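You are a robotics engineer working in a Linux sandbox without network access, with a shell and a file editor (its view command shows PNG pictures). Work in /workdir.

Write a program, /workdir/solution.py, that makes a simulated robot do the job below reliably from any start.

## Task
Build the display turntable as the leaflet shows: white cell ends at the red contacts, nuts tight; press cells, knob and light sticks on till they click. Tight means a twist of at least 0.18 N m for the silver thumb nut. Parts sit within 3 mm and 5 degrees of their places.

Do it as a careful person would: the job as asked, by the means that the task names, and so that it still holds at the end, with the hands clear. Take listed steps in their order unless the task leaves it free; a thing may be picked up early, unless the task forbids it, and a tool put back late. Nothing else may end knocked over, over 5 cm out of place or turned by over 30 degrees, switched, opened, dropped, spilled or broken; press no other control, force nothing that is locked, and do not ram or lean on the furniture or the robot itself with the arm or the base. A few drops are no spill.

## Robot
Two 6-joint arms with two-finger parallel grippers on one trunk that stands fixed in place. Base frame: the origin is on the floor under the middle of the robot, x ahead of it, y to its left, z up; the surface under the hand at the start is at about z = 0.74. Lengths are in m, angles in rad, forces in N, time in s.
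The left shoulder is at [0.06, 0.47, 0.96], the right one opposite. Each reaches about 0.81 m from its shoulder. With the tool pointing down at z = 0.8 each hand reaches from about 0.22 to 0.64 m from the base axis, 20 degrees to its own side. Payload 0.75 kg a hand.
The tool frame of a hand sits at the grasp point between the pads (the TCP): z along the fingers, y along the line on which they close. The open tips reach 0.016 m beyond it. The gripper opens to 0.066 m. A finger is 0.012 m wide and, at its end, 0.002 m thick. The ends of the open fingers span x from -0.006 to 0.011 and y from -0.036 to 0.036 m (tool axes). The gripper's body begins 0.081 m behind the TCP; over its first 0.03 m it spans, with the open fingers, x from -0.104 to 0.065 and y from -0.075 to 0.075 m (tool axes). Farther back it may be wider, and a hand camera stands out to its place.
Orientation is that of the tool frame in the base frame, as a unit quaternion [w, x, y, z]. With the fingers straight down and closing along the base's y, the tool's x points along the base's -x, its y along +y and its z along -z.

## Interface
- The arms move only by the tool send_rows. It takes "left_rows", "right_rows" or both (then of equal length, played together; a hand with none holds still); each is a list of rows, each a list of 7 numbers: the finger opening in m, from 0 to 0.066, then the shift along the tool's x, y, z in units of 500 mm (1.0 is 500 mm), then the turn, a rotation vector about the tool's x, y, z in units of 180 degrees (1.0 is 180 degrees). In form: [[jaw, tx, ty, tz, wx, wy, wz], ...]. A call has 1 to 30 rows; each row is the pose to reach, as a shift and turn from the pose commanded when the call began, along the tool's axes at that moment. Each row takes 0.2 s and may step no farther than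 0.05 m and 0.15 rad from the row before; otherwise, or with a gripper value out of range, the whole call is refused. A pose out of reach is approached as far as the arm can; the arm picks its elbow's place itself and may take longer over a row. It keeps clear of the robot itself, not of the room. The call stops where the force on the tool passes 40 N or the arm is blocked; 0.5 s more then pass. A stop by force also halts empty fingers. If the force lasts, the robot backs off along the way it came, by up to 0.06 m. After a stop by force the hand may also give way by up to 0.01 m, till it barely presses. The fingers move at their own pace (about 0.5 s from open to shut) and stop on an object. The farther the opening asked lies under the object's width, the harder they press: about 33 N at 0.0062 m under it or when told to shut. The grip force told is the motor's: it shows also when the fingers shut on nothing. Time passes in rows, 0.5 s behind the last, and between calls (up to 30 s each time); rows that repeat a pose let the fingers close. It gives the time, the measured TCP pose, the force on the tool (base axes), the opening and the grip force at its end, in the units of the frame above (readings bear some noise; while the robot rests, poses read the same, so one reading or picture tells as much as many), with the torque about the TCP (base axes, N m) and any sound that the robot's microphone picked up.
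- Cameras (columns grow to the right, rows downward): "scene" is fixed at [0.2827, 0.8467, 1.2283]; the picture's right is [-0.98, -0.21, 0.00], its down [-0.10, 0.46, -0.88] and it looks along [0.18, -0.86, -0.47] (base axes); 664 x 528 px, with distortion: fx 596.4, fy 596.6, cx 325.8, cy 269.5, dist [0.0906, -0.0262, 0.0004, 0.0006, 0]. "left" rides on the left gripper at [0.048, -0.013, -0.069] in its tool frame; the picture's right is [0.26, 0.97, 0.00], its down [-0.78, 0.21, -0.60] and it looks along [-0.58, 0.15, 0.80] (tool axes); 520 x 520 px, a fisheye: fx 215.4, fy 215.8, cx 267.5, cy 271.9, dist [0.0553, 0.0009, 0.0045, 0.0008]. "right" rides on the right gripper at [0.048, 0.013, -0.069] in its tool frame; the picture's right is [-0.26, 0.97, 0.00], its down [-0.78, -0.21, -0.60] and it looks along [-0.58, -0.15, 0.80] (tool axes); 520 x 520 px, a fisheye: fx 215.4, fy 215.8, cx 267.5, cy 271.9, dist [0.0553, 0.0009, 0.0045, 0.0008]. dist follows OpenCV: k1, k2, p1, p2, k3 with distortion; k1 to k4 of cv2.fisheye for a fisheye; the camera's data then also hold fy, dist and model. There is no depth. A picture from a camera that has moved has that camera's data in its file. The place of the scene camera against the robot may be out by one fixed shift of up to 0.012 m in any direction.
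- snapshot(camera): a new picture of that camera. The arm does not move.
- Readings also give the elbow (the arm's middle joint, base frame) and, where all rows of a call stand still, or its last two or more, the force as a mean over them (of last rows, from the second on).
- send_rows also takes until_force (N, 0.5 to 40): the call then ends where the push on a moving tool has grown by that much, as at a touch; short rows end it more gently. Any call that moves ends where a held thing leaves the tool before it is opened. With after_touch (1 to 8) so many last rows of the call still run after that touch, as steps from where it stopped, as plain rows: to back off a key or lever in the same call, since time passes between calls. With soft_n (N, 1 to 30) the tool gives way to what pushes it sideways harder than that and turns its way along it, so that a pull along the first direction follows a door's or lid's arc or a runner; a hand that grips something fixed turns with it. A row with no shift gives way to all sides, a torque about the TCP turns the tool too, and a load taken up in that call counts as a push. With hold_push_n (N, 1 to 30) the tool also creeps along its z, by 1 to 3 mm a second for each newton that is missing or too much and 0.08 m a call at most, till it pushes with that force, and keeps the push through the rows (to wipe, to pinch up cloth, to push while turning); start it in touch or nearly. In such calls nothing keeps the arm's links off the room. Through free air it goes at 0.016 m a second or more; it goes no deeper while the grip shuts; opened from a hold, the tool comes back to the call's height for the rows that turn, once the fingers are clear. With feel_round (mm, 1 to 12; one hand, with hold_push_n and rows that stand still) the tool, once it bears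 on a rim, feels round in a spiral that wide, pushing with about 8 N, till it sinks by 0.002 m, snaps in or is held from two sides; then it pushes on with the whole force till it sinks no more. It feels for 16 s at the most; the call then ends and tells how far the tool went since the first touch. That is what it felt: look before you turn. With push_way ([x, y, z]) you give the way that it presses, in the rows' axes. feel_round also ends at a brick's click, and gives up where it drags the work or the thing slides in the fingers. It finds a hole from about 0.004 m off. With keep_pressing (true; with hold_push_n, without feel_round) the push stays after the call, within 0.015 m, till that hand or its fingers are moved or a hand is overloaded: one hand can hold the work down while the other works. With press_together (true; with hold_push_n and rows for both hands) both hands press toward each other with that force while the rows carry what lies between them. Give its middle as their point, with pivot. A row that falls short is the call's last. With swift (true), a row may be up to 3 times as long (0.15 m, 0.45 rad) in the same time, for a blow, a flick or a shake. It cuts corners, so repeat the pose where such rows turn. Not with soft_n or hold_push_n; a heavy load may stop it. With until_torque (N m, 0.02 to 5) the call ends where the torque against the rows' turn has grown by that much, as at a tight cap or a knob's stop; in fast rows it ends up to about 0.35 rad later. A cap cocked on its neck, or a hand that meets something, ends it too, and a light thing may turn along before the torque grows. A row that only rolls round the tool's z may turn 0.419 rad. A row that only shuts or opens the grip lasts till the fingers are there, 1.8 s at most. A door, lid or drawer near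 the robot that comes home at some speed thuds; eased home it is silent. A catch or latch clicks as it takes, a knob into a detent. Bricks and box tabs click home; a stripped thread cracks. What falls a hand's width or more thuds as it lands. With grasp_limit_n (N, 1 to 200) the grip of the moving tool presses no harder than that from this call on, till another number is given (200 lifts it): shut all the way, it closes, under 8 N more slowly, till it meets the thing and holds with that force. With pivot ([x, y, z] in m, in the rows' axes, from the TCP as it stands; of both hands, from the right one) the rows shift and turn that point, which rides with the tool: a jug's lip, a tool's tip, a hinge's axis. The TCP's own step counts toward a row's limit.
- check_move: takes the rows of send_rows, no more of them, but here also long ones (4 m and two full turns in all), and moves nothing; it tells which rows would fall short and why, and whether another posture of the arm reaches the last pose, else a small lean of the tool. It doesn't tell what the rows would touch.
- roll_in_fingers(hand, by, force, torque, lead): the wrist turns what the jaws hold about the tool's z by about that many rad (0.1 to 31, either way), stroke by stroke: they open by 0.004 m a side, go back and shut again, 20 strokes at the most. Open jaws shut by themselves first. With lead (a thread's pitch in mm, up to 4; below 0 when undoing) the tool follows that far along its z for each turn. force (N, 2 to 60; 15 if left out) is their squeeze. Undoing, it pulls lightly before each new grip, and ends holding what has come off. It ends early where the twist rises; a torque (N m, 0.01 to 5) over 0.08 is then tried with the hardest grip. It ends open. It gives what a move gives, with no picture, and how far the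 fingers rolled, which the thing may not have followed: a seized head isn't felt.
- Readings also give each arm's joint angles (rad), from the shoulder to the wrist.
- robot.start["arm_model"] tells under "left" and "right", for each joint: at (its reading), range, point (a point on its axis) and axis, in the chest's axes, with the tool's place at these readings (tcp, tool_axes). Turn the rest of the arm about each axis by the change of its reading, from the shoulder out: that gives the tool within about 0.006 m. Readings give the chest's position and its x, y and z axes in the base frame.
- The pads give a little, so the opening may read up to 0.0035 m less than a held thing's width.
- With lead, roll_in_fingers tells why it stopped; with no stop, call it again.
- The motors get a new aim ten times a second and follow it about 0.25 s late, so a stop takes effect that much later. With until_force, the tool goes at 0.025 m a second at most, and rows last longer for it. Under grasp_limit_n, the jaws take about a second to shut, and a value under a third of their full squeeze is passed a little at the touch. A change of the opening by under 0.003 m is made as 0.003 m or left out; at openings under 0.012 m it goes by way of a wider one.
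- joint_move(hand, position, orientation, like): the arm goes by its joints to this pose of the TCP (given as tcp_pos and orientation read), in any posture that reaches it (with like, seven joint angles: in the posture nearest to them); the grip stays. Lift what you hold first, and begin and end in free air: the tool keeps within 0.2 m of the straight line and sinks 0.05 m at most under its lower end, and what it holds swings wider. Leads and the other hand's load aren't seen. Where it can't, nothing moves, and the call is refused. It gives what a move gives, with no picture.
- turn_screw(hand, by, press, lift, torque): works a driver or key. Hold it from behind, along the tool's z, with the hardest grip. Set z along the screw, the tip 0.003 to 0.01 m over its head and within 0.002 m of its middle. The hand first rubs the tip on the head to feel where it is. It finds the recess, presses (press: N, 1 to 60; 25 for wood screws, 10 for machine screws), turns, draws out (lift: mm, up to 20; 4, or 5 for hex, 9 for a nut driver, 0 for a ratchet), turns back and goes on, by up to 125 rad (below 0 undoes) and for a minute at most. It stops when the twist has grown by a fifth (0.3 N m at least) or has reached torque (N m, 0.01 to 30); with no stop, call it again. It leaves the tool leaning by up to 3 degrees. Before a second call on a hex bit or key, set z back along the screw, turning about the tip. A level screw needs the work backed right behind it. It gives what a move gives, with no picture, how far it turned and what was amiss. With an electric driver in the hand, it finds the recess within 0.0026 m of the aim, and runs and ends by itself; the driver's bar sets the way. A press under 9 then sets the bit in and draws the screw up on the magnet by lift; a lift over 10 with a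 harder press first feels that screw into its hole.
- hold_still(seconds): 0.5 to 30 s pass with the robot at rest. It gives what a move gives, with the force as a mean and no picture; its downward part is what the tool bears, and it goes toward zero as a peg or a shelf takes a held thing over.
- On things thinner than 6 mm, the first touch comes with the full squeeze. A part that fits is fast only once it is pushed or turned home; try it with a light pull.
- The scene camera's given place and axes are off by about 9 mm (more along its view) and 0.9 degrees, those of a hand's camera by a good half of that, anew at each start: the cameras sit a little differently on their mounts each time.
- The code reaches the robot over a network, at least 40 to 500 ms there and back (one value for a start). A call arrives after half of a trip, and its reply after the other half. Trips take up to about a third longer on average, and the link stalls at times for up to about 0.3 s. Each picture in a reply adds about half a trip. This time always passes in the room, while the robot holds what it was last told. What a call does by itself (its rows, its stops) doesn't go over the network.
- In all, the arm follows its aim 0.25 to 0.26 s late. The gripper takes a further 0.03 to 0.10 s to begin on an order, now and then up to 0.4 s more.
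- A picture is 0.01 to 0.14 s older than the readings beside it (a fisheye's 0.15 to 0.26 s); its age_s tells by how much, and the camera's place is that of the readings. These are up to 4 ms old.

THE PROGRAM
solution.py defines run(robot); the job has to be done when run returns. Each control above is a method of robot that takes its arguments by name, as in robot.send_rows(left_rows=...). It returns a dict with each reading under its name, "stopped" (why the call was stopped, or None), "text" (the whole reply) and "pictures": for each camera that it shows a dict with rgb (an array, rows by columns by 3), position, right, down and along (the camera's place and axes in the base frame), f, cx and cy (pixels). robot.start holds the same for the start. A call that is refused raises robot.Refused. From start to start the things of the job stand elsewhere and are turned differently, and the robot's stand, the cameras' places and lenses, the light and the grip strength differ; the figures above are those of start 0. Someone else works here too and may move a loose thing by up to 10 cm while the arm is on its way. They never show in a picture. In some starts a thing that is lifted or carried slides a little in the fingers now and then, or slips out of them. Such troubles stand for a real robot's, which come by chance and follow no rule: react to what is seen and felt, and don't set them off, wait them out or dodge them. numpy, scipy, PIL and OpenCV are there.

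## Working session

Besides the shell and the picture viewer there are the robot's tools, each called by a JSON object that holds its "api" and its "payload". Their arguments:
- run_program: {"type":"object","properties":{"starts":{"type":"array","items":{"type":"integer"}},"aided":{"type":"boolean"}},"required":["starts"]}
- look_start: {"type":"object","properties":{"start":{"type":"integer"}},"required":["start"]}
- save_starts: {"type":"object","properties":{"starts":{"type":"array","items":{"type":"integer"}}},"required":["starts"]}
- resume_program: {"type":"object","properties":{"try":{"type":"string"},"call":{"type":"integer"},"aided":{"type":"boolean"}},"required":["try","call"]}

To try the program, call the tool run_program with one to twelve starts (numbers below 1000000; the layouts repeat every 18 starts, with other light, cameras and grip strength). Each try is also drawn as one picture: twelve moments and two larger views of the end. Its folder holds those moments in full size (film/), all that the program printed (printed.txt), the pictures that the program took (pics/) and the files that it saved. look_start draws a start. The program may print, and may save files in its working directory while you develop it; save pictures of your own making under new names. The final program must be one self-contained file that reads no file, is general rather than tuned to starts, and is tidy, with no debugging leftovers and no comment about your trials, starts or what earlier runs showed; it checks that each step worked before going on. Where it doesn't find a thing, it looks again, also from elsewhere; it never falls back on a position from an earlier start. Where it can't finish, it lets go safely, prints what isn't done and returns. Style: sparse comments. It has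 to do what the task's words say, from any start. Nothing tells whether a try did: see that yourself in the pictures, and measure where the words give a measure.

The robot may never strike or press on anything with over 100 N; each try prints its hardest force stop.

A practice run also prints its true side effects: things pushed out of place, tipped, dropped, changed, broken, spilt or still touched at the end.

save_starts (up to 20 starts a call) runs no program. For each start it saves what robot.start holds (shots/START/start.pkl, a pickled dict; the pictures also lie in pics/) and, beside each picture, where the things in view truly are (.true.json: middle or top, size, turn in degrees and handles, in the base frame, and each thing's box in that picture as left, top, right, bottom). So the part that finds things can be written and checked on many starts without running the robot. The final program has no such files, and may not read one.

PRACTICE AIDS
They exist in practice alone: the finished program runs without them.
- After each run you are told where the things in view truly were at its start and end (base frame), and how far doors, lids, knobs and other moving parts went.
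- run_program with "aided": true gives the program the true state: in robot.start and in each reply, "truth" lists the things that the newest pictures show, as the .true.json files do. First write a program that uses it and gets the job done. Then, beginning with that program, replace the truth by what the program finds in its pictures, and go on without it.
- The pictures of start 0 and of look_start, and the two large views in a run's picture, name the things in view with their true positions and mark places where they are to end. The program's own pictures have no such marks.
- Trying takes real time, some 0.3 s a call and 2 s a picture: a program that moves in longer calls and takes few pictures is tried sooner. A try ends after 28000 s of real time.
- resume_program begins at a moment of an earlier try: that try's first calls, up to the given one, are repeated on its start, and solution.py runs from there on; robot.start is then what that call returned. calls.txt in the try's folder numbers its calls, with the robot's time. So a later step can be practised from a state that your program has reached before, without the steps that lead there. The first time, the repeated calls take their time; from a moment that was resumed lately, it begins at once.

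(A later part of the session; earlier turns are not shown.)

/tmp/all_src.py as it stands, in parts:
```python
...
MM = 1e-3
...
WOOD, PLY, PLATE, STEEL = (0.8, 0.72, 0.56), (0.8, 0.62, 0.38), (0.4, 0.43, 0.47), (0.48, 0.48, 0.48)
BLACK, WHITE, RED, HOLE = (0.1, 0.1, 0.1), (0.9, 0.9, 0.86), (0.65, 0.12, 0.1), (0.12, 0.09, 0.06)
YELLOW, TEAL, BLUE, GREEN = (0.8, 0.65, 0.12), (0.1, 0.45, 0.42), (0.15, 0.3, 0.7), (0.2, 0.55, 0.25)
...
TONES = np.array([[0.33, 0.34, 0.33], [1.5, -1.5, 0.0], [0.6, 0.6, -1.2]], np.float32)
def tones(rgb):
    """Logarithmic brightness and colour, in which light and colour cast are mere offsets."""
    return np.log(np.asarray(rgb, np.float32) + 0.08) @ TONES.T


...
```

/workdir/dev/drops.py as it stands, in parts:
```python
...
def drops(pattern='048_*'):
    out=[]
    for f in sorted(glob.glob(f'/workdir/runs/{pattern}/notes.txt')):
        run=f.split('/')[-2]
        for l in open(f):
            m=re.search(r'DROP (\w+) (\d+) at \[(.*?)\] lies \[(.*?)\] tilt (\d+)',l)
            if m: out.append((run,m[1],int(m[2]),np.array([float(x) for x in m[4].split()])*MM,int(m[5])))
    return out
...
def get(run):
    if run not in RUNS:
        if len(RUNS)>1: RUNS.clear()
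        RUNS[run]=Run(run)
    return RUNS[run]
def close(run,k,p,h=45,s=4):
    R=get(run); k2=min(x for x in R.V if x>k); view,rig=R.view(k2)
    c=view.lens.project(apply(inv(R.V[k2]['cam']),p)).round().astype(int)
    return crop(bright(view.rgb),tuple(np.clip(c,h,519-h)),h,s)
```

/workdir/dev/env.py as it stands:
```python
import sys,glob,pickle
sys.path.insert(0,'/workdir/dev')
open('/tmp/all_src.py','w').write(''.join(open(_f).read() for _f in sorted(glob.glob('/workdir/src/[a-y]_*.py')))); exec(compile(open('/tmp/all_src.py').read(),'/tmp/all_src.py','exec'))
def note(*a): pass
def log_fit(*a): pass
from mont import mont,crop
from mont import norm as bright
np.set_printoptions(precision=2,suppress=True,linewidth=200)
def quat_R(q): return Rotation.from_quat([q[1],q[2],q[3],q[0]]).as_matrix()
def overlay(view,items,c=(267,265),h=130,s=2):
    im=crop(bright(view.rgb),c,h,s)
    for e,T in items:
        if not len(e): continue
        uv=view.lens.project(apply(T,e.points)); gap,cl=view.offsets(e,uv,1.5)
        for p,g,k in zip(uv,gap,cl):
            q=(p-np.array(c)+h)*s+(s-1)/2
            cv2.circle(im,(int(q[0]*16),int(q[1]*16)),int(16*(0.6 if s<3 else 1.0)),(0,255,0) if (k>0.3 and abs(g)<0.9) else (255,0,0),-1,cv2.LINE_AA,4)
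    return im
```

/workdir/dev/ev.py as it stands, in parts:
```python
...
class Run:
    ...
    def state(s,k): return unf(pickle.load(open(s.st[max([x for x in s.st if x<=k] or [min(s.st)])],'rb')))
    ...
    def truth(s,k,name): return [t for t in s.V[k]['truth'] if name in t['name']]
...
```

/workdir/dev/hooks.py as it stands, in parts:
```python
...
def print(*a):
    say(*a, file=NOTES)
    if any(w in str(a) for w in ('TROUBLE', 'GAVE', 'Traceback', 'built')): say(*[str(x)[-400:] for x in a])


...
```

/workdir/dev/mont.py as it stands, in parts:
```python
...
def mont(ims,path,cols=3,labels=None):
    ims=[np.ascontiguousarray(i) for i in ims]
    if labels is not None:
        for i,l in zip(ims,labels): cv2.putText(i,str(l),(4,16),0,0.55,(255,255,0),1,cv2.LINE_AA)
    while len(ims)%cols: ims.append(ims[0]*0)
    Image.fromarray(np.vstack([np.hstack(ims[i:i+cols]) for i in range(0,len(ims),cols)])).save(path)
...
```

```bash
cd /workdir; cat src/d_hand.py src/e_kin.py src/f_arm.py dev/hooks.py dev/x6.py dev/x10.py dev/drops.py dev/ev.py
```

```text
# ---------------------------------------------------------------- the hand in its own camera

# Corners of a finger in mm: along the tool's x, outward from the pad, along the tool's z.
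TIP_NEAR, TIP_FAR, ROOT_FAR, KNUCKLE = (8.1, 0.72, 18), (-1.9, 0.29, 17), (-27.7, 7.25, -56.5), (20, 27.4, -42.5)
FINGER_WEDGE = [TIP_NEAR, TIP_FAR, ROOT_FAR, KNUCKLE, (23, 6, -55), (-24, 27.4, -41), (-28, 28, -80), (23, 6, -80)]
FINGER_HEEL = [(x, 27 + 13 * np.cos(a), -44 + 13 * np.sin(a)) for x in (-24, 22) for a in np.arange(-1, 2.1, 0.5)]
FINGER_HEEL += [(x, y, -85) for x in (-28, 23) for y in (8, 36)]


def nominal_mount(sign):
    axes = [[0.2562 * sign, 0.9666, 0], [-0.7757, 0.2056 * sign, -0.5967], [-0.5768, 0.1528 * sign, 0.8025]]
    return pose([0.048, -0.013 * sign, -0.069], rot(rotvec(np.array(axes).T)))


def finger_points(corners, jaw, side):
    return (np.array(corners) * MM + [0, jaw / 2, 0]) * [1, side, 1]


def finger_blockers(mount, jaw):
    hulls = [ConvexHull(apply(inv(mount), finger_points(part, jaw, side))).equations
             for part in (FINGER_WEDGE, FINGER_HEEL) for side in (-1, 1)]
    return [np.unique(h.round(5), axis=0) - [0, 0, 0, 0.9 * MM] for h in hulls]


def finger_edges(lens, jaw, T):
    points, normals = [], []
    for side in (-1, 1):
        near, far, root, knuckle = finger_points([TIP_NEAR, TIP_FAR, ROOT_FAR, KNUCKLE], jaw, side)
        for a, b, t, out in ((near, far, np.linspace(0.2, 0.8, 10), -1), (far, root, np.linspace(0.05, 0.7, 25), -1),
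                             (near, knuckle, np.linspace(0.06, 0.45, 20), 1)):
            P = a + np.outer(t, b - a)
            along = lens.project(apply(T, P + 1e-3 * (b - a))) - lens.project(apply(T, P))
            points.append(P)
            normals.append(unit(along[:, ::-1] * [1, -1]) * side * out)
    return Edges(np.vstack(points), np.vstack(normals), np.tile([0.9, 0, 0], (110, 1)))


def measure_mount(view, sign, jaw):
    """The camera's true pose in the tool frame, from the outline of the open fingers."""
    doubt = freedom(np.eye(4), np.array([3.5, 3.5, 6]) * MM, 0.35 * DEG)
    found = view.fit(lambda T: finger_edges(view.lens, jaw, T), inv(nominal_mount(sign)), doubt)
    return inv(found.T), found.score


# ---------------------------------------------------------------- arm kinematics

UPPER_ARM = np.array([0.0595, 0.0, 0.3])
FOREARM, HAND = 0.3, 0.2
TRUNK_X = 0.212
JOINT_LOW = np.array([-3.0, -1.75, 0.3, -3.0, -1.8, -3.0])
JOINT_HIGH = np.array([3.0, 1.2, 3.05, 3.0, 2.15, 3.0])
TOOL_DOWN = np.diag([-1.0, 1.0, -1.0])


def shoulder(sign):
    return np.array([0.06, 0.47 * sign, 0.96])


def forward(sign, q):
    """Tool pose and Jacobian (shift, then turn) for six joint angles."""
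    R, p, axes, points = np.eye(3), shoulder(sign), [], []
    spin, bend = -sign * UP, np.array([0.0, 1.0, 0.0])
    links = ((spin, 0 * UP), (bend, UPPER_ARM), (bend, FOREARM * UP), (spin, 0 * UP), (bend, HAND * UP), (spin, 0 * UP))
    for angle, (axis, link) in zip(q, links):
        axes.append(R @ axis)
        points.append(p)
        R = R @ rot(axis * angle)
        p = p + R @ link
    return pose(p, R), np.vstack([np.cross(axes, p - np.array(points)).T, np.array(axes).T])


def wrist(T):
    return T[:3, 3] - HAND * T[:3, 2]


def inverse(sign, T):
    """Joint angles for a tool pose, or None where it is out of reach."""
    w = wrist(T) - shoulder(sign)
    upper = norm(UPPER_ARM)
    cosine = (w @ w - upper ** 2 - FOREARM ** 2) / (2 * upper * FOREARM)
    if abs(cosine) > 1:
        return None
    bend, crank, heading = np.arccos(cosine), np.arctan2(UPPER_ARM[0], UPPER_ARM[2]), np.arctan2(w[1], w[0])
    lift = np.arctan2(norm(w[:2]), w[2]) - np.arctan2(FOREARM * np.sin(bend), upper + FOREARM * cosine)
    M = (rot_z(heading) @ rot_y(lift + bend)).T @ T[:3, :3]
    return np.array([-sign * heading, lift - crank, bend + crank, -sign * np.arctan2(M[1, 2], M[0, 2]),
                     np.arccos(np.clip(M[2, 2], -1, 1)), -sign * np.arctan2(M[2, 1], -M[2, 0])])


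# ---------------------------------------------------------------- arm control

OPEN = 0.066
STIFFNESS = np.array([80.0, 260, 200, 125, 125, 10])
HAIR = np.array([2.5, 3, 3, 0.5, 0.5, 3]) * 1e-3
DRAG = np.array([7, 0, 0, 0, 9, 8]) * 1e-3
WINDUP = np.array([4, 5, 5, 6, 7, 12]) * 1e-3


class Arm:
    """A joint only follows once its aim leads it by its play, so every move is planned in joint space."""

    def __init__(self, robot, side):
        self.robot, self.side, self.sign = robot, side, 1 if side == 'left' else -1
        self.offset, self.jaw, self.clicked = np.zeros(6), OPEN, False
        self.read(robot.start)
        self.aim, self.home = self.q, self.aimed(np.array([0.3, 0.4 * self.sign, 0.95]))

    def read(self, reply):
        def get(name):
            return np.array(reply[f'{self.side}_{name}'])

        q = get('joint angles')[[0, 1, 3, 4, 5, 6]]
        T, J = forward(self.sign, q)
        R = Rotation.from_quat(np.roll(get('orientation'), -1)).as_matrix()
        weight = np.repeat([15, 0.7], 3)
        J, miss = J * weight[:, None], np.r_[get('tcp_pos') - T[:3, 3], rotvec(R @ T[:3, :3].T)] * weight
        self.q = q + np.linalg.solve(J.T @ J + np.eye(6), J.T @ miss)
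        self.width, self.force, self.torque = float(get('grip_width')), get('wrist_force'), get('wrist_torque')
        heard = str(reply.get('heard'))
        self.clicked = 'pop' not in heard and (self.clicked or 'snap' in heard)

    @property
    def tool(self):
        return forward(self.sign, self.q + self.offset)[0]

    def joints(self, T):
        q = inverse(self.sign, T)
        if q is None or q[2] < JOINT_LOW[2]:
            raise Trouble(f'the {self.side} hand cannot reach {T[:3, 3].round(3)}')
        return q - self.offset

    def aimed(self, p, tilt=0.0, spin=0.0):
        """Tool pose at p, the fingers leaning away from the shoulder by tilt."""
        d = p - shoulder(self.sign)
        return pose(p, rot_z(np.arctan2(d[1], d[0])) @ rot_y(-tilt) @ TOOL_DOWN @ rot_z(spin))

    def jump(self, q):
        """A move to an absolute pose, after which the commanded pose is known."""
        T = forward(self.sign, q)[0]
        orientation = np.roll(Rotation.from_matrix(T[:3, :3]).as_quat(), 1)
        self.read(self.robot.joint_move(hand=self.side, position=T[:3, 3].tolist(), orientation=orientation.tolist(),
                                        like=np.insert(q, 2, 0).tolist()))
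        self.aim = q

    def rows(self, aims):
        back = inv(forward(self.sign, self.aim)[0])
        steps = [back @ forward(self.sign, q)[0] for q in aims]
        return [[float(self.jaw), *(S[:3, 3] / 0.5).tolist(), *(rotvec(S[:3, :3]) / np.pi).tolist()] for S in steps]

    def send(self, aims):
        play({self: aims})

    def set_jaw(self, jaw):
        set_jaws({self: jaw})

    def ramp(self, a, b, step, swing=0.12):
        d = forward(self.sign, (a + b) / 2)[1] @ (b - a)
        n = int(max(norm(d[:3]) / step, norm(d[3:]) / swing, np.abs(b - a).max() / 0.12)) + 1
        return list(np.linspace(a, b, n + 1)[1:])

    def friction(self, q):
        """Sag and play of each joint."""
        reach = norm((forward(self.sign, q)[0][:3, 3] - shoulder(self.sign))[:2])
        return np.array([0, -42 * reach, -10, 0, -1, 0]) * 1e-3, np.array([4.2, 25 * reach, 8, 1.2, 2.5, 5]) * 1e-3

    def load(self):
        """Where each aim stands within its joint's play (-1 to 1, a little more against an obstacle)."""
        sag, play = self.friction(self.q)
        return np.clip(self.aim - self.q - sag, -play - WINDUP, play + WINDUP) / play

    def leads(self, goals):
        """For each of the joint angles in goals, the aims at the start and at the end of the way there."""
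        q, load = self.q, self.load()
        for goal in goals:
            load = np.where(goal > q, np.maximum(load, 0.8), np.where(goal < q, np.minimum(load, -0.8), load))
            yield [at + sag + play * load for at in (q, goal) for sag, play in [self.friction(at)]]
            q = goal

    def plan(self, goals, step=0.04):
        aims = [self.aim]
        for start, end in self.leads(goals):
            if np.abs(start - aims[-1]).max() > 6e-3:
                aims += self.ramp(aims[-1], start, 0.04)
            aims += self.ramp(aims[-1], end, step)
        return aims[1:]

    def follow(self, goals, step=0.04):
        self.send(self.plan(goals, step))

    def path(self, a, b):
        turn, shift = rotvec(b[:3, :3] @ a[:3, :3].T), b[:3, 3] - a[:3, 3]
        shares = np.linspace(0, 1, int(norm(shift) / 0.015) + 2)[1:]
        return [self.joints(pose(a[:3, 3] + t * shift, rot(t * turn) @ a[:3, :3])) for t in shares]

    def line(self, T, step=0.015):
        self.follow(self.path(self.tool, T), step)

    def rise(self, height):
        T = self.tool
        self.line(self.raised(T, T[2, 3] + height))

    def nudge(self, T, step=0.004):
        """A short move that leaves alone the joints which would have to turn back by a hair."""
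        move = self.joints(T) - self.q
        idle = (np.abs(move) < HAIR) & (self.load() * np.sign(move) < 0.6)
        J = forward(self.sign, self.q)[1] * np.array([1, 1, 0.2, 0.02, 0.02, 0.05])[:, None]
        free = J[:, ~idle]
        move[~idle] += np.linalg.solve(free.T @ free + 1e-4 * np.eye(free.shape[1]), free.T @ J[:, idle] @ move[idle])
        self.follow([self.q + np.where(idle, 0, move)], step)

    def miss(self, T):
        return self.tool[:3, 3] - T[:3, 3]

    def settle(self, T, tolerance, tries=4):
        for _ in range(tries):
            miss = self.miss(T)
            if norm(miss[:2]) < tolerance and abs(miss[2]) < 2.5 * tolerance:
                break
            self.nudge(T)

    def bearing(self, force):
        """The aim that presses straight down with this force, or pulls up with a negative one."""
        sag, play = self.friction(self.q)
        J = forward(self.sign, self.q)[1]
        return self.q + sag + play * np.sign(force) * np.array([0, 1, 1, 0, 0, 0]) - force * J[2] / STIFFNESS

    def sideways(self, offset):
        """The move of waist and wrist alone that shifts the tool by this offset (x, y, turn)."""
        move = np.zeros(6)
        move[[0, 4, 5]] = np.linalg.solve(forward(self.sign, self.q)[1][[0, 1, 5]][:, [0, 4, 5]], offset)
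        return move

    def bear(self, force, T=None):
        """Presses with this force, steering back over T where one is given."""
        move = self.sideways([0, 0, 0] if T is None else -self.miss(T) * [1, 1, 0])
        aim = self.bearing(force) + move + np.clip(move, -DRAG / 2, DRAG / 2)
        self.send(self.ramp(self.aim, aim, 0.008) + [aim])

    def rub(self, offsets, force):
        """Slides the tool through these offsets while it presses with this force."""
        aims, last = [self.aim], 0
        for move in map(self.sideways, offsets):
            aims += self.ramp(aims[-1], self.bearing(force) + move + np.clip(3 * (move - last), -DRAG, DRAG), 0.0035, 0.015)
            last = move
        self.send(aims[1:])

    def slack(self):
        return self.q + self.friction(self.q)[0]

    def relax(self):
        self.send(self.ramp(self.aim, self.slack(), 0.04))

    def roll(self, angle, aim):
        """Turns the last joint to this angle while the others keep this aim."""
        angles = np.linspace(self.aim[5], angle, int(abs(angle - self.aim[5]) / 0.4) + 2)
        self.send([np.r_[aim[:5], a] for a in angles])

    def raised(self, T, height):
        """T lifted to this height, and drawn toward the shoulder as far as it takes to reach it."""
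        T = pose([*T[:2, 3], max(T[2, 3], height)], T[:3, :3])
        inward = unit((shoulder(self.sign) - T[:3, 3]) * [1, 1, 0])
        while norm(wrist(T) - shoulder(self.sign)) > 0.598:
            T[:3, 3] += 0.002 * inward
        return T

    def route(self, T, height):
        """Joint angles on the way up to this height, across and down to T."""
        start = self.tool
        here, there = self.raised(start, height), self.raised(T, height)
        a, b = self.joints(here), self.joints(there)
        count = int(max(norm(there[:3, 3] - here[:3, 3]) / 0.1, np.abs(b - a).max() / 0.5)) + 2
        across = [pose(here[:3, 3] + t * (there - here)[:3, 3], forward(self.sign, a + t * (b - a) + self.offset)[0][:3, :3])
                  for t in np.linspace(0, 1, count)[1:-1]]
        return ([a] * int(here[2, 3] > start[2, 3] + 0.004) + [self.joints(self.raised(at, 0)) for at in across] + [b]
                + [self.joints(T)] * int(there[2, 3] > T[2, 3] + 0.002))


def play(plans):
    """Sends each arm through its aims, all at once."""
    count = max(len(aims) for aims in plans.values())
    for first in range(0, count, 30):
        chunk = {arm: [aims[min(i, len(aims) - 1)] for i in range(first, min(first + 30, count))] for arm, aims in plans.items()}
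        reply = next(iter(plans)).robot.send_rows(**{f'{arm.side}_rows': arm.rows(aims) for arm, aims in chunk.items()})
        for arm, aims in chunk.items():
            arm.read(reply)
            arm.aim = arm.slack() if reply['stopped'] else aims[-1]
        if reply['stopped'] or 'out of reach' in reply['text']:
            raise Stopped(reply['stopped'] or 'a pose was out of reach')


def set_jaws(openings):
    for arm, jaw in openings.items():
        arm.jaw = min(jaw, OPEN)
    play({arm: [arm.aim] * 2 for arm in openings})


# ================================================================ DEV ONLY
import pickle, time, io, os, traceback
NOTES = open('notes.txt', 'w', buffering=1)
say = print


def print(*a):
    say(*a, file=NOTES)
    if any(w in str(a) for w in ('TROUBLE', 'GAVE', 'Traceback', 'built')): say(*[str(x)[-400:] for x in a])


np.set_printoptions(precision=2, suppress=True, linewidth=220)


def _fmt(a):
    if isinstance(a, (float, np.floating)):
        return f'{a:.3g}' if abs(a) < 100 else f'{a:.0f}'
    if isinstance(a, np.ndarray):
        return '[' + ' '.join(_fmt(float(x)) if abs(x) < 0.95 and a.size < 3 else f'{x:.1f}' for x in a.ravel()) + ']'
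    if isinstance(a, (list, tuple)):
        return '(' + ' '.join(map(_fmt, a)) + ')'
    return str(a)


class Proxy:
    def __init__(self, robot, calls=0):
        self.robot, self.start, self.Refused, self.calls, self.t = robot, robot.start, robot.Refused, calls, 0
        self.truth = robot.start.get('truth', [])
        self.last = robot.start

    def __getattr__(self, name):
        def call(**k):
            o = getattr(self.robot, name)(**k)
            self.calls += 1
            self.t = o.get('t', self.t)
            self.last = o
            if o.get('truth'):
                self.truth = o['truth']
            txt = o.get('text', '')
            extra = [l for l in txt.split('\n') if l and not any(l.startswith(x) for x in ('t:', 'left_', 'right_', 'chest')) and 'joints allow' not in l]
            key = (name, ''.join(c for c in ' '.join(extra) if not c.isdigit() and c not in '-.'))
            if name != 'snapshot' and (o.get('stopped') or extra):
                print(f'   #{self.calls} {name}:', ' | '.join(extra)[:300])
            SEEN.add(key)
            return o
        return call


PROXY, SEEN = [None], set()
LOG = []


def note(*a):
    print(f'{PROXY[0].calls}@{PROXY[0].t:.0f}', *map(_fmt, a))


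_locate = locate


def locate(view, body, T, shift, turn, others=(), axes=np.eye(3)):
    f = _locate(view, body, T, shift, turn, others, axes)
    name = next((k for k, v in globals().items() if v is body), '?')
    LOG.append(dict(call=view.call, name=name, prior=T, T=f.T, seen=f.seen, score=f.score, count=f.count, shift=shift, turn=turn,
                    others=[(next((k for k, v in globals().items() if v is b), '?'), at) for b, at in others]))
    return f


def log_fit(view, body, f, others):
    name = next((k for k, v in globals().items() if v is body), '?')
    LOG.append(dict(call=view.call, name=name, T=view.hand.camera(view.q) @ f.T, seen=f.T, score=f.score, count=f.count,
                    others=[(next((k for k, v in globals().items() if v is b), '?'), at) for b, at in others]))


_look = Hand.look
VIEWS = {}


def _dev_look(self):
    v = _look(self)
    v.call = PROXY[0].calls
    pic = PROXY[0].last['pictures'][self.side]
    VIEWS[v.call] = dict(side=self.side, pic={k: (cv2.imencode('.png', x)[1] if k == 'rgb' else x) for k, x in pic.items()}, q=v.q,
                         cam=self.camera(v.q), mount=self.mount, w=self.width, truth=PROXY[0].truth)
    return v


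Hand.look = _dev_look


def _flat(o, memo):
    if isinstance(o, Proxy): return ('@', 'robot')
    if isinstance(o, type): return None
    if isinstance(o, Part): return ('@', 'part', next(k for k, v in PARTS.items() if v is o))
    if isinstance(o, Body): return ('@', 'body', next(k for k, v in globals().items() if v is o))
    if isinstance(o, (Hand, Rig, Bench, Fit, View, Task)):
        if id(o) in memo: return ('@', 'ref', id(o))
        memo.add(id(o))
        d = dict(hand=o.hand, q=o.q) if isinstance(o, View) else o.__dict__
        return ('@', 'obj', id(o), type(o).__name__, {k: _flat(v, memo) for k, v in d.items()})
    if isinstance(o, (list, tuple)): return type(o)(_flat(x, memo) for x in o)
    if isinstance(o, dict): return {k: _flat(v, memo) for k, v in o.items()}
    return o


def _unflat(o, memo):
    if isinstance(o, tuple) and len(o) > 1 and isinstance(o[0], str) and o[0] == '@':
        if o[1] == 'robot': return PROXY[0]
        if o[1] == 'part': return PARTS[o[2]]
        if o[1] == 'body': return globals()[o[2]]
        if o[1] == 'ref': return memo[o[2]]
        x = memo[o[2]] = object.__new__(globals()[o[3]])
        for k, v in o[4].items(): x.__dict__[k] = _unflat(v, memo)
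        return x
    if isinstance(o, (list, tuple)): return type(o)(_unflat(x, memo) for x in o)
    if isinstance(o, dict): return {k: _unflat(v, memo) for k, v in o.items()}
    return o


def checkpoint(job, label='', task=None):
    job.dev_task = task
    pickle.dump(_flat(job, set()), open(f'state_{PROXY[0].calls}.pkl', 'wb'))
    print(f'== {PROXY[0].calls} t={PROXY[0].t:.0f} {label}')


def restore(robot, folder, call):
    PROXY[0] = Proxy(robot, call)
    job = _unflat(pickle.load(open(f'/workdir/runs/{folder}/state_{call}.pkl', 'rb')), {})
    job.faults = Trouble, robot.Refused, np.linalg.LinAlgError
    return job


def truths(name, truth=None):
    return [t for t in (truth or PROXY[0].truth) if t['name'] == name]


def run(robot):
    PROXY[0] = Proxy(robot)
    try:
        main(robot)
    except Exception:
        print(traceback.format_exc()[-900:])
    pickle.dump((LOG, VIEWS), open('log.pkl', 'wb')); pickle.dump(MOVES, open('moves.pkl', 'wb'))


def take(job, i):
    kind, at = STEPS[i]; part = PARTS[kind]; hand = job.hands[part.side]
    at = job.fetch(kind, at)
    return hand, part, at


MOVES = []
_play = play


def play(plans, **k):
    before = {a: (a.q.copy(), a.aim.copy()) for a in plans}
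    ok = _play(plans, **k)
    for a in plans:
        MOVES.append(dict(call=PROXY[0].calls, t=PROXY[0].t, side=a.side, q0=before[a][0], aim0=before[a][1], aims=np.array(plans[a]), q=a.q.copy(), ok=ok,
                          force=a.force, torque=a.torque, w=a.width, offset=a.offset))
    return ok


def said(n=400):
    txt = PROXY[0].last.get('text', '')
    print('   >', ' | '.join(l for l in txt.split('\n') if l and not any(l.startswith(x) for x in ('t:', 'left', 'right', 'chest')))[:n])


def tell(name, side):
    o = PROXY[0].snapshot(camera=side)
    print('   truth', [(t['centre'], t['tilt'], t['yaw']) for t in o['truth'] if t['name'] == name])


def finish(job, i, hand, part, at):
    job.check(hand, part, at); job.rig.built.append((STEPS[i][0], at)); checkpoint(job, f'done {i}')


def catch_up(job, folder, call):
    """after restore from an earlier checkpoint: take the arms' state at this call"""
    PROXY[0].calls = call
    for m in pickle.load(open(f'/workdir/runs/{folder}/moves.pkl', 'rb')):
        if m['call'] <= call:
            h = job.hands[m['side']]; h.aim = m['aims'][-1]; h.q = m['q']
    for h in job.hands.values():
        if f'{h.side}_tcp_pos' in PROXY[0].start: h.read(PROXY[0].start)


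INJECT = dict(share=None)
_play2 = play


def play(plans, **k):
    """dev: lets go of the part partway through the next long move"""
    share = INJECT['share']
    if share is None or len(plans) > 1 or len(next(iter(plans.values()))) < INJECT.get('least', 6):
        return _play2(plans, **k)
    INJECT['share'] = None
    (arm, aims), = plans.items()
    n = max(min(int(share * len(aims)), len(aims) - 2), 0)
    if n > 26:
        _play2({arm: aims[:n - 26]}); aims, n = aims[n - 26:], 26
    rows = arm.rows(aims[:n + 2])
    arm.jaw = min(arm.width + 0.008, OPEN)
    for r in rows[n:]: r[0] = float(arm.jaw)
    arm.read(arm.robot.send_rows(**{f'{arm.side}_rows': rows})); arm.aim = aims[:n + 2][-1]
    raise Stopped(f'INJECTED at {n} of {len(aims)}')


NAMES = dict(motor='gear motor', cell='round cell', orange='orange gear', blue='blue gear', green='green gear', deck='plywood deck', nut='silver thumb nut',
             wheel='red wheel', knob='speed knob', platter='round platter', stick='light stick', backdrop='green backdrop')


def verdict(job):
    """dev: compares the truth with the seats"""
    seen = {}
    for hand in job.hands.values():
        if job.rig.T is not None and not job.held:
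            job.watch(hand, job.rig.T[:3, 3] + 0.05 * UP, 0.3); seen[hand.side] = PROXY[0].truth
    job.park(*job.hands.values())
    pickle.dump(seen, open('end.pkl', 'wb'))
    print('built', len(job.rig.built), 'backdrop', [t['tilt'] for tr in seen.values() for t in tr if 'backdrop' in t['name']])


def main(robot):
    job = Builder(PROXY[0])
    job.build()
    verdict(job)


def main(robot):
    job = Builder(PROXY[0])
    job.explore(); checkpoint(job, 'explored')
    rng = np.random.default_rng(int(abs(robot.start['left_tcp_pos'][0]) * 1e5))
    order = [s for s in STEPS if s[0] not in ('deck', 'platter', 'backdrop')] + [STEPS[19], STEPS[16], STEPS[6]]
    for kind, at in order:
        part = PARTS[kind]; hand = job.hands[part.side]; task = Task(kind, at)
        if not job.places(kind): continue
        try:
            job.astray = False
            own = inv(job.rig.T) @ job.places(kind)[0]
            job.fetch(kind, own, [hand, hand], part.grips)
            hold = job.held[2]
            before = [t['centre'] for t in truths(NAMES[kind])]
            p = (job.rig.T @ at)[:3, 3] + [rng.uniform(-0.03, 0.03), rng.uniform(-0.03, 0.03), 0]
            T = hand.aimed(np.r_[p[:2], 0.0], 0.1); T[2, 3] = (job.rig.T @ at @ hold)[2, 3] + part.entry + 0.014
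            INJECT['share'] = rng.uniform(0, 1)
            job.travel(hand, hand.raised(T, 0))
        except Trouble as e:
            note('   trouble', e)
        INJECT['share'] = None
        try:
            p = hand.tool[:3, 3]
            job.free_hands(task)
            job.watch(hand, on_floor(p), 0.28)
            c = PROXY[0].calls
            ts = sorted(truths(NAMES[kind]), key=lambda t: norm(np.array(t['centre'][:2]) - p[:2]))
            ts = [t for t in ts if min([norm(np.array(t['centre']) - b) for b in before] or [1]) > 0.003] or ts
            t = ts[0]
            note('DROP', kind, c, 'at', p / MM, 'lies', np.array(t['centre']) / MM, 'tilt', t['tilt'], 'yaw', t['yaw'])
            job.watch(hand, np.array(t['centre']), 0.13, 0.1)
            checkpoint(job, 'drop')
        except (Trouble, IndexError) as e:
            note('   trouble2', kind, e)
from ev import *
def drops(pattern='048_*'):
    out=[]
    for f in sorted(glob.glob(f'/workdir/runs/{pattern}/notes.txt')):
        run=f.split('/')[-2]
        for l in open(f):
            m=re.search(r'DROP (\w+) (\d+) at \[(.*?)\] lies \[(.*?)\] tilt (\d+)',l)
            if m: out.append((run,m[1],int(m[2]),np.array([float(x) for x in m[4].split()])*MM,int(m[5])))
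    return out
RUNS={}
def get(run):
    if run not in RUNS:
        if len(RUNS)>1: RUNS.clear()
        RUNS[run]=Run(run)
    return RUNS[run]
def close(run,k,p,h=45,s=4):
    R=get(run); k2=min(x for x in R.V if x>k); view,rig=R.view(k2)
    c=view.lens.project(apply(inv(R.V[k2]['cam']),p)).round().astype(int)
    return crop(bright(view.rgb),tuple(np.clip(c,h,519-h)),h,s)
"""helpers: rebuild the job state at a logged view"""
from lv import *
import re,os
class H:
    def __init__(s,v,setting): s.c,s.mount,s.setting,s.width=v['cam'],v['mount'],setting,v['w']
    def camera(s,q): return s.c
def unf(o):
    if isinstance(o,tuple) and len(o)>1 and isinstance(o[0],str) and o[0]=='@':
        return {k:unf(v) for k,v in o[4].items()} if o[1]=='obj' else o
    return o
class Run:
    def __init__(s,run):
        s.dir=glob.glob(f'/workdir/runs/{run}')[0]; s.LOG,s.V=load(run)
        s.st={int(re.findall(r'\d+',f)[-1]):f for f in glob.glob(s.dir+'/state_*.pkl')}
        s.edge=float(re.search(r'lane \(.*?\) (\S+)',open(s.dir+'/notes.txt').read())[1])
    def state(s,k): return unf(pickle.load(open(s.st[max([x for x in s.st if x<=k] or [min(s.st)])],'rb')))
    def view(s,k):
        st=s.state(k); v=s.V[k]; view=getview(v); view.q=0; view.call=k
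        view.hand=H(v,[(TABLE,pose([s.edge+2,0,TABLE_Z]))]+[(PARTS[n].body,T) for n,T in st['loose'] if 'tray' in n])
        rig=Rig(); rig.T=st['rig']['T']; rig.built=st['rig']['built']
        return view,rig
    def truth(s,k,name): return [t for t in s.V[k]['truth'] if name in t['name']]
def bodies(l): return [(globals()[n],at) for n,at in l if n!='?']
```

```bash
cd /workdir; grep -H -i -E "left the tool|leaves|slipp|no longer|lost" runs/0[234]*/notes.txt | grep -v INJECT | cut -c1-170 | head -50; cat dev/lv.py | head -60; cat dev/sm.py
```

```text
runs/042_start4/notes.txt:   #270 send_rows: heard: thud | stopped in row 6 (left hand): the held thing left the tool; the commanded pose is now the measured one
runs/042_start4/notes.txt:270@477 TROUBLE stopped in row 6 (left hand): the held thing left the tool; the commanded pose is now the measured one
runs/042_start5/notes.txt:   #435 send_rows: stops so far: 8 | stopped in row 8 (right hand): the held thing left the tool; the commanded pose is now the measured one
runs/042_start5/notes.txt:<run_path>.Stopped: stopped in row 8 (right hand): the held thing left the tool; the commanded pose is now the measured one
runs/042_start6/notes.txt:   #142 send_rows: stopped in row 5 (right hand): the held thing left the tool; the commanded pose is now the measured one
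runs/042_start6/notes.txt:142@248 TROUBLE stopped in row 5 (right hand): the held thing left the tool; the commanded pose is now the measured one
runs/043_start1/notes.txt:   #760 send_rows: stopped in row 21 (left hand): the held thing left the tool; the commanded pose is now the measured one
runs/043_start1/notes.txt:760@1275 TROUBLE stopped in row 21 (left hand): the held thing left the tool; the commanded pose is now the measured one
runs/043_start13/notes.txt:   #139 send_rows: stopped in row 1 (right hand): the held thing left the tool; the commanded pose is now the measured one
runs/043_start13/notes.txt:139@250 TROUBLE stopped in row 1 (right hand): the held thing left the tool; the commanded pose is now the measured one
runs/043_start4/notes.txt:   #158 send_rows: stops so far: 1 | stopped in row 5 (right hand): the held thing left the tool; the commanded pose is now the measured one
runs/043_start4/notes.txt:158@301 TROUBLE stopped in row 5 (right hand): the held thing left the tool; the commanded pose is now the measured one
runs/044_start8/notes.txt:   #150 send_rows: stopped in row 19 (right hand): the held thing left the tool; the commanded pose is now the measured one
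runs/044_start8/notes.txt:150@274 TROUBLE stopped in row 19 (right hand): the held thing left the tool; the commanded pose is now the measured one
"""lv.py run call [call...] : overlays of the fits logged for these snapshot calls -> dev/m1.png"""
from env import *
import sys
def load(run):
    return pickle.load(open(glob.glob(f'/workdir/runs/{run}*/log.pkl')[0],'rb'))
def getview(v):
    pic=dict(v['pic']); pic['rgb']=cv2.imdecode(pic['rgb'],1)
    return View(pic,finger_blockers(v['mount'],v['w']))
def show(run,calls,h=170,s=1.6,cols=3,out='/workdir/dev/m1.png',c=(267,272),bare=False):
    LOG,V=load(run); ims=[];labs=[]
    for k in calls:
        k=max(x for x in V if x<=k); v=V[k]; view=getview(v); items=[]; lab=f'{k}'
        last={}
        for l in LOG:
            if l['call']==k: last[(l['name'],tuple((l['T'][:2,3]*40).round()))]=l
        for l in last.values():
            back=inv(v['cam'])
            oth=[(TABLE,back@TABLE_TOP)]+[(globals()[n],back@at) for n,at in l['others'] if n!='?']
            if l['name']!='?': items.append((view.edges(globals()[l['name']],l['seen'],oth),l['seen'])); lab+=f" {l['name'][:5]} {l['score']:.2f}"
        ims.append(overlay(view,[] if bare else items,c,h,s)); labs.append(lab)
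    mont(ims,out,min(cols,len(ims)),labs)
if __name__=='__main__':
    a=[x for x in sys.argv[2:] if '=' not in x]; kw={x.split('=')[0]:eval(x.split('=')[1]) for x in sys.argv[2:] if '=' in x}
    show(sys.argv[1],[int(x) for x in a],**kw)
"""sm.py RUNDIR... : one line a step"""
import sys,re,glob
for d in [x for a in sys.argv[1:] for x in sorted(glob.glob(f'/workdir/runs/{a}*'))]:
    L=open(d+'/notes.txt').read().split('\n'); out=[]; cur=[]; pk=rb=0
    print('#####',d.split('/')[-1])
    for l in L:
        w=l.split()
        if not w: continue
        b=' '.join(w[1:])
        if b.startswith('peck'): pk+=1
        elif b.startswith('rub'): rb+=1
        elif b.startswith('pick'):
            m=re.search(r'([\d.]+) \d+ \[.*lean (\S+)',b)
            if float(m[1])<0.55 or 'right' in b and 'nut' in b: cur.append(f'pick{m[1]}')
            if float(m[2])>20: cur.append(f'lean{m[2]}')
        elif b.startswith('pull'): cur.append('pull'+w[2])
        elif b.startswith('tight'): cur.append(f"tight {float(w[2]):.2f} b{w[3]} "+b[b.index('['):].replace('.0',''))
        elif b.startswith('wiggle'): cur.append('wig')
        elif b.startswith('bear'): cur.append('press'+w[2])
        elif b.startswith('handle'): cur.append('h')
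        elif b.startswith('in hand'):
            v=[abs(float(x)) for x in re.findall(r'-?[\d.]+',b[b.index('['):])]
            if float(w[3])<0.47 or max(v[:3])>3 or max(v[3:])>4: cur.append(f'inhand{w[3]}/{max(v[:3])}/{max(v[3:])}')
        elif b.startswith('base'):
            v=[abs(float(x)) for x in re.findall(r'-?[\d.]+',b[b.index('['):])]
            if float(w[2])<0.55 or max(v)>4: cur.append(f'base{w[2]}/{max(v)}')
        elif b.startswith('check'):
            v=[abs(float(x)) for x in re.findall(r'-?[\d.]+',b[b.index('['):])]
            if float(w[2])<0.5 or max(v[:3])>2.6 or max(v[3:])>2.2: cur.append('check'+b[5:])
        elif b.startswith('found') and out: cur.append(b)
        elif b.startswith(('TROUBLE','no hold')) : cur.append(w[0]+' '+b[:70].upper())
        elif w[0][0]=='#' and 'snap' not in b and 'heard' in b or 'out of reach' in b: cur.append(l.strip()[:70])
        elif w[0]=='==' and ('done' in b or 'explored' in b):
            out.append(f"{w[-1]}@{w[1]}:"+(f" {pk}p{rb}r" if pk>1 or rb>2 else '')+' '+' '.join(cur)); cur=[]; pk=rb=0
        elif w[0] in('GAVE','built','Traceback') or 'Error' in l: cur.append(l[:150])
    print(' |'.join(o.rstrip() for o in out),'|',f'{pk}p{rb}r',' '.join(cur)[:1200])
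```

```bash
cd /workdir; grep -h DROP runs/048_*/notes.txt | awk '{$1="";$2="";print}' | sed 's/at \[[^]]*\]//' | sort | awk '{printf "%s %s%s%s t%s | ", $1,$4,$5,$6,$8} END{print ""}' | fold -w 220
```

```text
backdrop [522.0-6.0746.0] t86 | backdrop [533.0106.0771.0] t75 | backdrop [482.0142.0779.0] t89 | backdrop [510.0404.0769.0] t101 | backdrop [515.0415.0773.0] t90 | backdrop [433.0141.0765.0] t67 | blue [409.0-86.0757.0]
 t117 | blue [385.0-72.0754.0] t0 | blue [400.0-169.0754.0] t0 | blue [386.0-122.0754.0] t0 | blue [384.0-119.0754.0] t0 | blue [484.0-52.0756.0] t0 | cell [323.0-56.0753.0] t101 | cell [366.0-354.0757.0] t6 | cell [233.
0-7.0753.0] t53 | cell [304.0-206.0757.0] t4 | cell [345.036.0763.0] t2 | cell [330.01.0753.0] t163 | cell [366.0-253.0757.0] t4 | cell [356.021.0763.0] t169 | cell [305.0-89.0757.0] t64 | cell [402.0-195.0753.0] t132 | 
cell [306.0-255.0757.0] t11 | deck [396.0-29.0797.0] t15 | deck [491.0103.0788.0] t15 | deck [453.0317.0763.0] t0 | deck [437.0244.0785.0] t18 | deck [426.0257.0785.0] t18 | deck [484.0411.0763.0] t0 | green [302.0-19.07
52.0] t137 | green [431.0-2.0758.0] t137 | green [460.0-72.0754.0] t0 | green [459.0-124.0754.0] t0 | green [482.0-11.0750.0] t180 | green [446.0-96.0750.0] t0 | motor [385.0-150.0757.0] t0 | motor [444.0-148.0760.0] t19
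 | motor [392.0-344.0757.0] t0 | motor [418.020.0759.0] t0 | motor [421.0-194.0757.0] t0 | motor [468.0-151.0760.0] t15 | nut [360.0238.0754.0] t47 | nut [352.0118.0752.0] t90 | nut [361.0447.0752.0] t0 | nut [360.0238.0
754.0] t47 | nut [374.028.0771.0] t7 | nut [326.0253.0756.0] t90 | nut [386.0295.0752.0] t0 | nut [338.0349.0752.0] t0 | nut [331.0247.0752.0] t0 | nut [361.0447.0752.0] t0 | nut [311.0103.0754.0] t0 | nut [347.0406.0752
.0] t0 | nut [483.0148.0758.0] t20 | nut [340.0348.0752.0] t0 | nut [360.0238.0754.0] t47 | nut [311.0103.0754.0] t0 | nut [361.0447.0752.0] t0 | nut [326.0253.0756.0] t90 | nut [483.0148.0758.0] t20 | nut [352.0118.0752
.0] t90 | nut [374.028.0771.0] t7 | nut [452.086.0754.0] t0 | nut [327.0252.0756.0] t90 | nut [483.0148.0758.0] t20 | orange [550.0-270.0768.0] t0 | orange [461.0-42.0770.0] t0 | orange [543.0-69.0768.0] t0 | orange [418
.056.0763.0] t119 | orange [542.0-116.0768.0] t0 | orange [600.0-214.0768.0] t0 | platter [466.0-239.0777.0] t20 | platter [635.0-324.0765.0] t4 | platter [473.0-127.0774.0] t17 | platter [491.0-69.0781.0] t29 | platter 
[513.0-160.0765.0] t8 | platter [537.0-244.0767.0] t0 | wheel [348.0-57.0761.0] t91 | wheel [437.054.0753.0] t90 | wheel [316.0-1.0750.0] t147 | wheel [398.0157.0753.0] t90 | wheel [300.0271.0751.0] t90 | wheel [401.0253
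.0751.0] t90 | wheel [338.0154.0751.0] t90 | wheel [390.0146.0747.0] t90 | wheel [345.0121.0751.0] t90 | wheel [296.0474.0751.0] t90 | wheel [355.0414.0752.0] t0 | wheel [303.0310.0751.0] t90 | wheel [581.0102.0754.0] t1
80 | wheel [293.0290.0751.0] t90 | wheel [290.07.0747.0] t90 | wheel [249.0295.0747.0] t90 | wheel [401.0125.0753.0] t90 | wheel [329.0316.0751.0] t90 | wheel [442.0187.0767.0] t90 | wheel [333.0334.0751.0] t90 | wheel [
456.033.0754.0] t0 | wheel [367.0273.0751.0] t90 | wheel [399.01.0753.0] t90 | wheel [502.069.0753.0] t90 | 
```

```bash
cd /workdir/dev; cat env.py mont.py | head -70; cat > a_tmp.py <<'E'
from drops import *
D=drops(); ims=[];labs=[]; seen=set()
for run,kind,k,p,tilt in D:
    key=(kind,tuple((p/MM/3).round()))
    if key in seen: continue
    seen.add(key)
    if kind=='nut' and tilt>15 or kind in('blue','green','orange') and tilt>15 or kind=='wheel' and abs(tilt-90)>20 or kind=='motor' and tilt>10:
        ims.append(close(run,k,p,50 if kind in('orange','motor','green') else 30,2.4 if kind in('orange','motor','green') else 4)); labs.append(f'{kind} {tilt} {run[-2:]}:{k}')
print(len(ims)); mont(ims,'/workdir/dev/m1.png',6,labs)
E
python3 a_tmp.py
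```

```text
import sys,glob,pickle
sys.path.insert(0,'/workdir/dev')
open('/tmp/all_src.py','w').write(''.join(open(_f).read() for _f in sorted(glob.glob('/workdir/src/[a-y]_*.py')))); exec(compile(open('/tmp/all_src.py').read(),'/tmp/all_src.py','exec'))
def note(*a): pass
def log_fit(*a): pass
from mont import mont,crop
from mont import norm as bright
np.set_printoptions(precision=2,suppress=True,linewidth=200)
def quat_R(q): return Rotation.from_quat([q[1],q[2],q[3],q[0]]).as_matrix()
def overlay(view,items,c=(267,265),h=130,s=2):
    im=crop(bright(view.rgb),c,h,s)
    for e,T in items:
        if not len(e): continue
        uv=view.lens.project(apply(T,e.points)); gap,cl=view.offsets(e,uv,1.5)
        for p,g,k in zip(uv,gap,cl):
            q=(p-np.array(c)+h)*s+(s-1)/2
            cv2.circle(im,(int(q[0]*16),int(q[1]*16)),int(16*(0.6 if s<3 else 1.0)),(0,255,0) if (k>0.3 and abs(g)<0.9) else (255,0,0),-1,cv2.LINE_AA,4)
    return im
import numpy as np, cv2
from PIL import Image
def norm(im):
    im=im.astype(float); return np.clip((im/np.percentile(im,97))**0.75*235,0,255).astype('u1')
def mont(ims,path,cols=3,labels=None):
    ims=[np.ascontiguousarray(i) for i in ims]
    if labels is not None:
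        for i,l in zip(ims,labels): cv2.putText(i,str(l),(4,16),0,0.55,(255,255,0),1,cv2.LINE_AA)
    while len(ims)%cols: ims.append(ims[0]*0)
    Image.fromarray(np.vstack([np.hstack(ims[i:i+cols]) for i in range(0,len(ims),cols)])).save(path)
def crop(im,c,h,s):
    M=np.array([[s,0,-(c[0]-h)*s+(s-1)/2],[0,s,-(c[1]-h)*s+(s-1)/2]],float)
    return cv2.warpAffine(im,M,(int(2*h*s),int(2*h*s)),flags=cv2.INTER_CUBIC)
15
```

View /workdir/dev/m1.png

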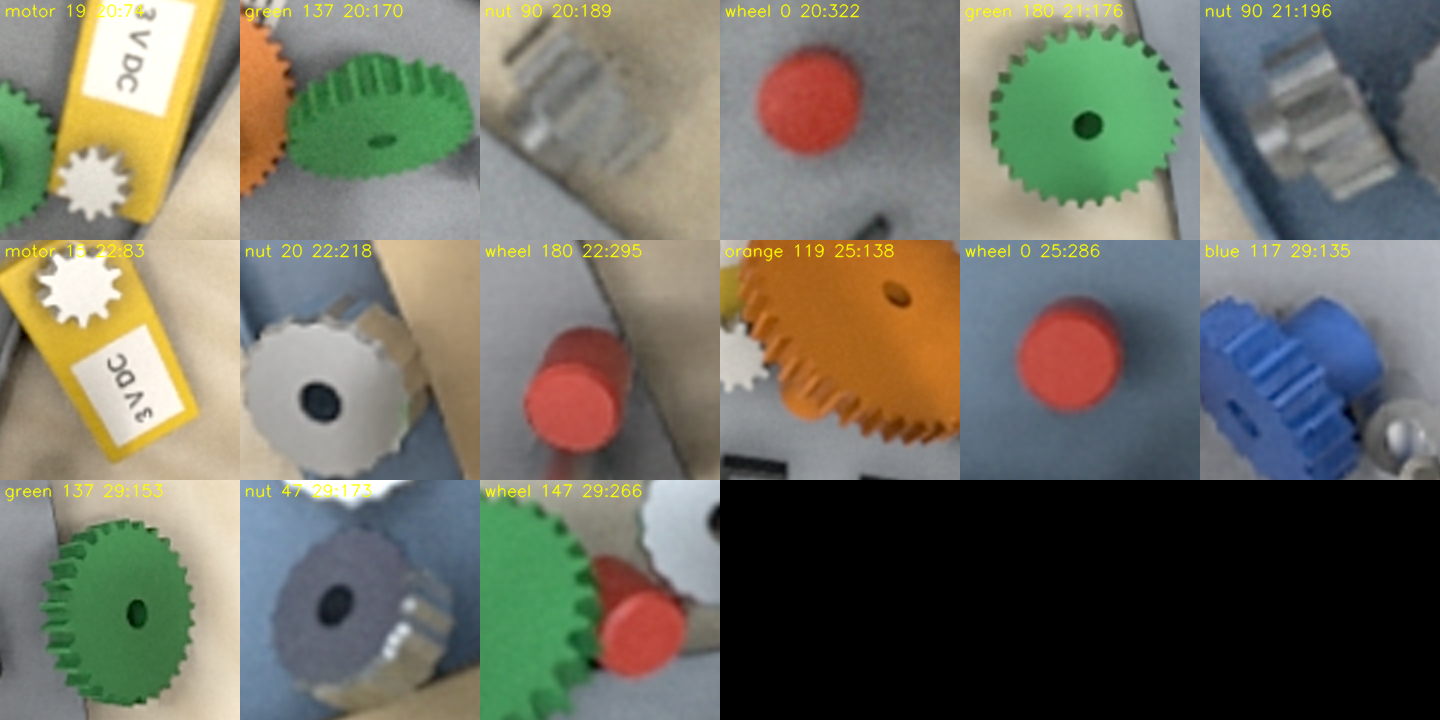

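```bash
cd /workdir/dev; cat > a_tmp.py <<'E'
from env import *
for n,c,r in [('RED',RED,[.28,-.58,-.17]),('BLUE',BLUE,[.08,.42,.53]),('TEAL',TEAL,[.06,.56,.24]),('GREEN',GREEN,[-.06,.24,0]),('BACK',GREEN,[-.26,.42,.09]),('YELLOW',YELLOW,[.15,0,-.52]),('PLY',PLY,[-.03,-.08,-.1]),('PLATE',PLATE,[.14,.07,.13])]:
    t=tones(c)+r; print(n,c,(np.exp(np.linalg.solve(TONES,t))-0.08).round(2))
from drops import *
R=get('048_start20'); k=189
print(R.truth(k,'nut')[0]); print([ (t['name'],t.get('size')) for t in R.V[min(R.V)]['truth']])
st=R.state(k); print([n for n,_ in st['loose']])
E
python3 a_tmp.py; grep -c "trouble2 \(knob\|stick\)" ../runs/048*/notes.txt
```

```text
RED (0.65, 0.12, 0.1) [0.68 0.23 0.18]
BLUE (0.15, 0.3, 0.7) [0.25 0.33 0.55]
TEAL (0.1, 0.45, 0.42) [0.17 0.42 0.39]
GREEN (0.2, 0.55, 0.25) [0.21 0.47 0.23]
BACK (0.2, 0.55, 0.25) [0.17 0.35 0.16]
YELLOW (0.8, 0.65, 0.12) [0.81 0.66 0.23]
PLY (0.8, 0.62, 0.38) [0.73 0.6  0.39]
PLATE (0.4, 0.43, 0.47) [0.51 0.51 0.51]
{'name': 'silver thumb nut', 'centre': [0.352, 0.118, 0.752], 'size': [0.026, 0.026, 0.016], 'yaw': -173.0, 'tilt': 90, 'foot_top_z': [0.735, 0.769]}
[('turntable base', [0.21, 0.17, 0.06]), ('gear motor', [0.058, 0.028, 0.026]), ('green gear', [0.041, 0.041, 0.02]), ('blue gear', [0.029, 0.029, 0.02]), ('orange gear', [0.059, 0.059, 0.048]), ('plywood deck', [0.21, 0.17, 0.017]), ('red wheel', [0.014, 0.014, 0.016]), ('red wheel', [0.014, 0.014, 0.016]), ('red wheel', [0.014, 0.014, 0.016]), ('red wheel', [0.014, 0.014, 0.016]), ('round platter', [0.126, 0.126, 0.024]), ('green backdrop', [0.11, 0.004, 0.1]), ('round cell', [0.05, 0.026, 0.026]), ('round cell', [0.05, 0.026, 0.026]), ('silver thumb nut', [0.026, 0.026, 0.016]), ('silver thumb nut', [0.026, 0.026, 0.016])]
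['knob', 'right tray', 'platter', 'stick', 'stick', 'wheel', 'wheel', 'wheel', 'wheel', 'nut', 'nut', 'nut', 'nut', 'left tray', 'backdrop', 'deck']
../runs/048_start20/notes.txt:3
../runs/048_start21/notes.txt:3
../runs/048_start22/notes.txt:2
../runs/048_start25/notes.txt:3
../runs/048_start29/notes.txt:3
../runs/048_start32/notes.txt:3
```

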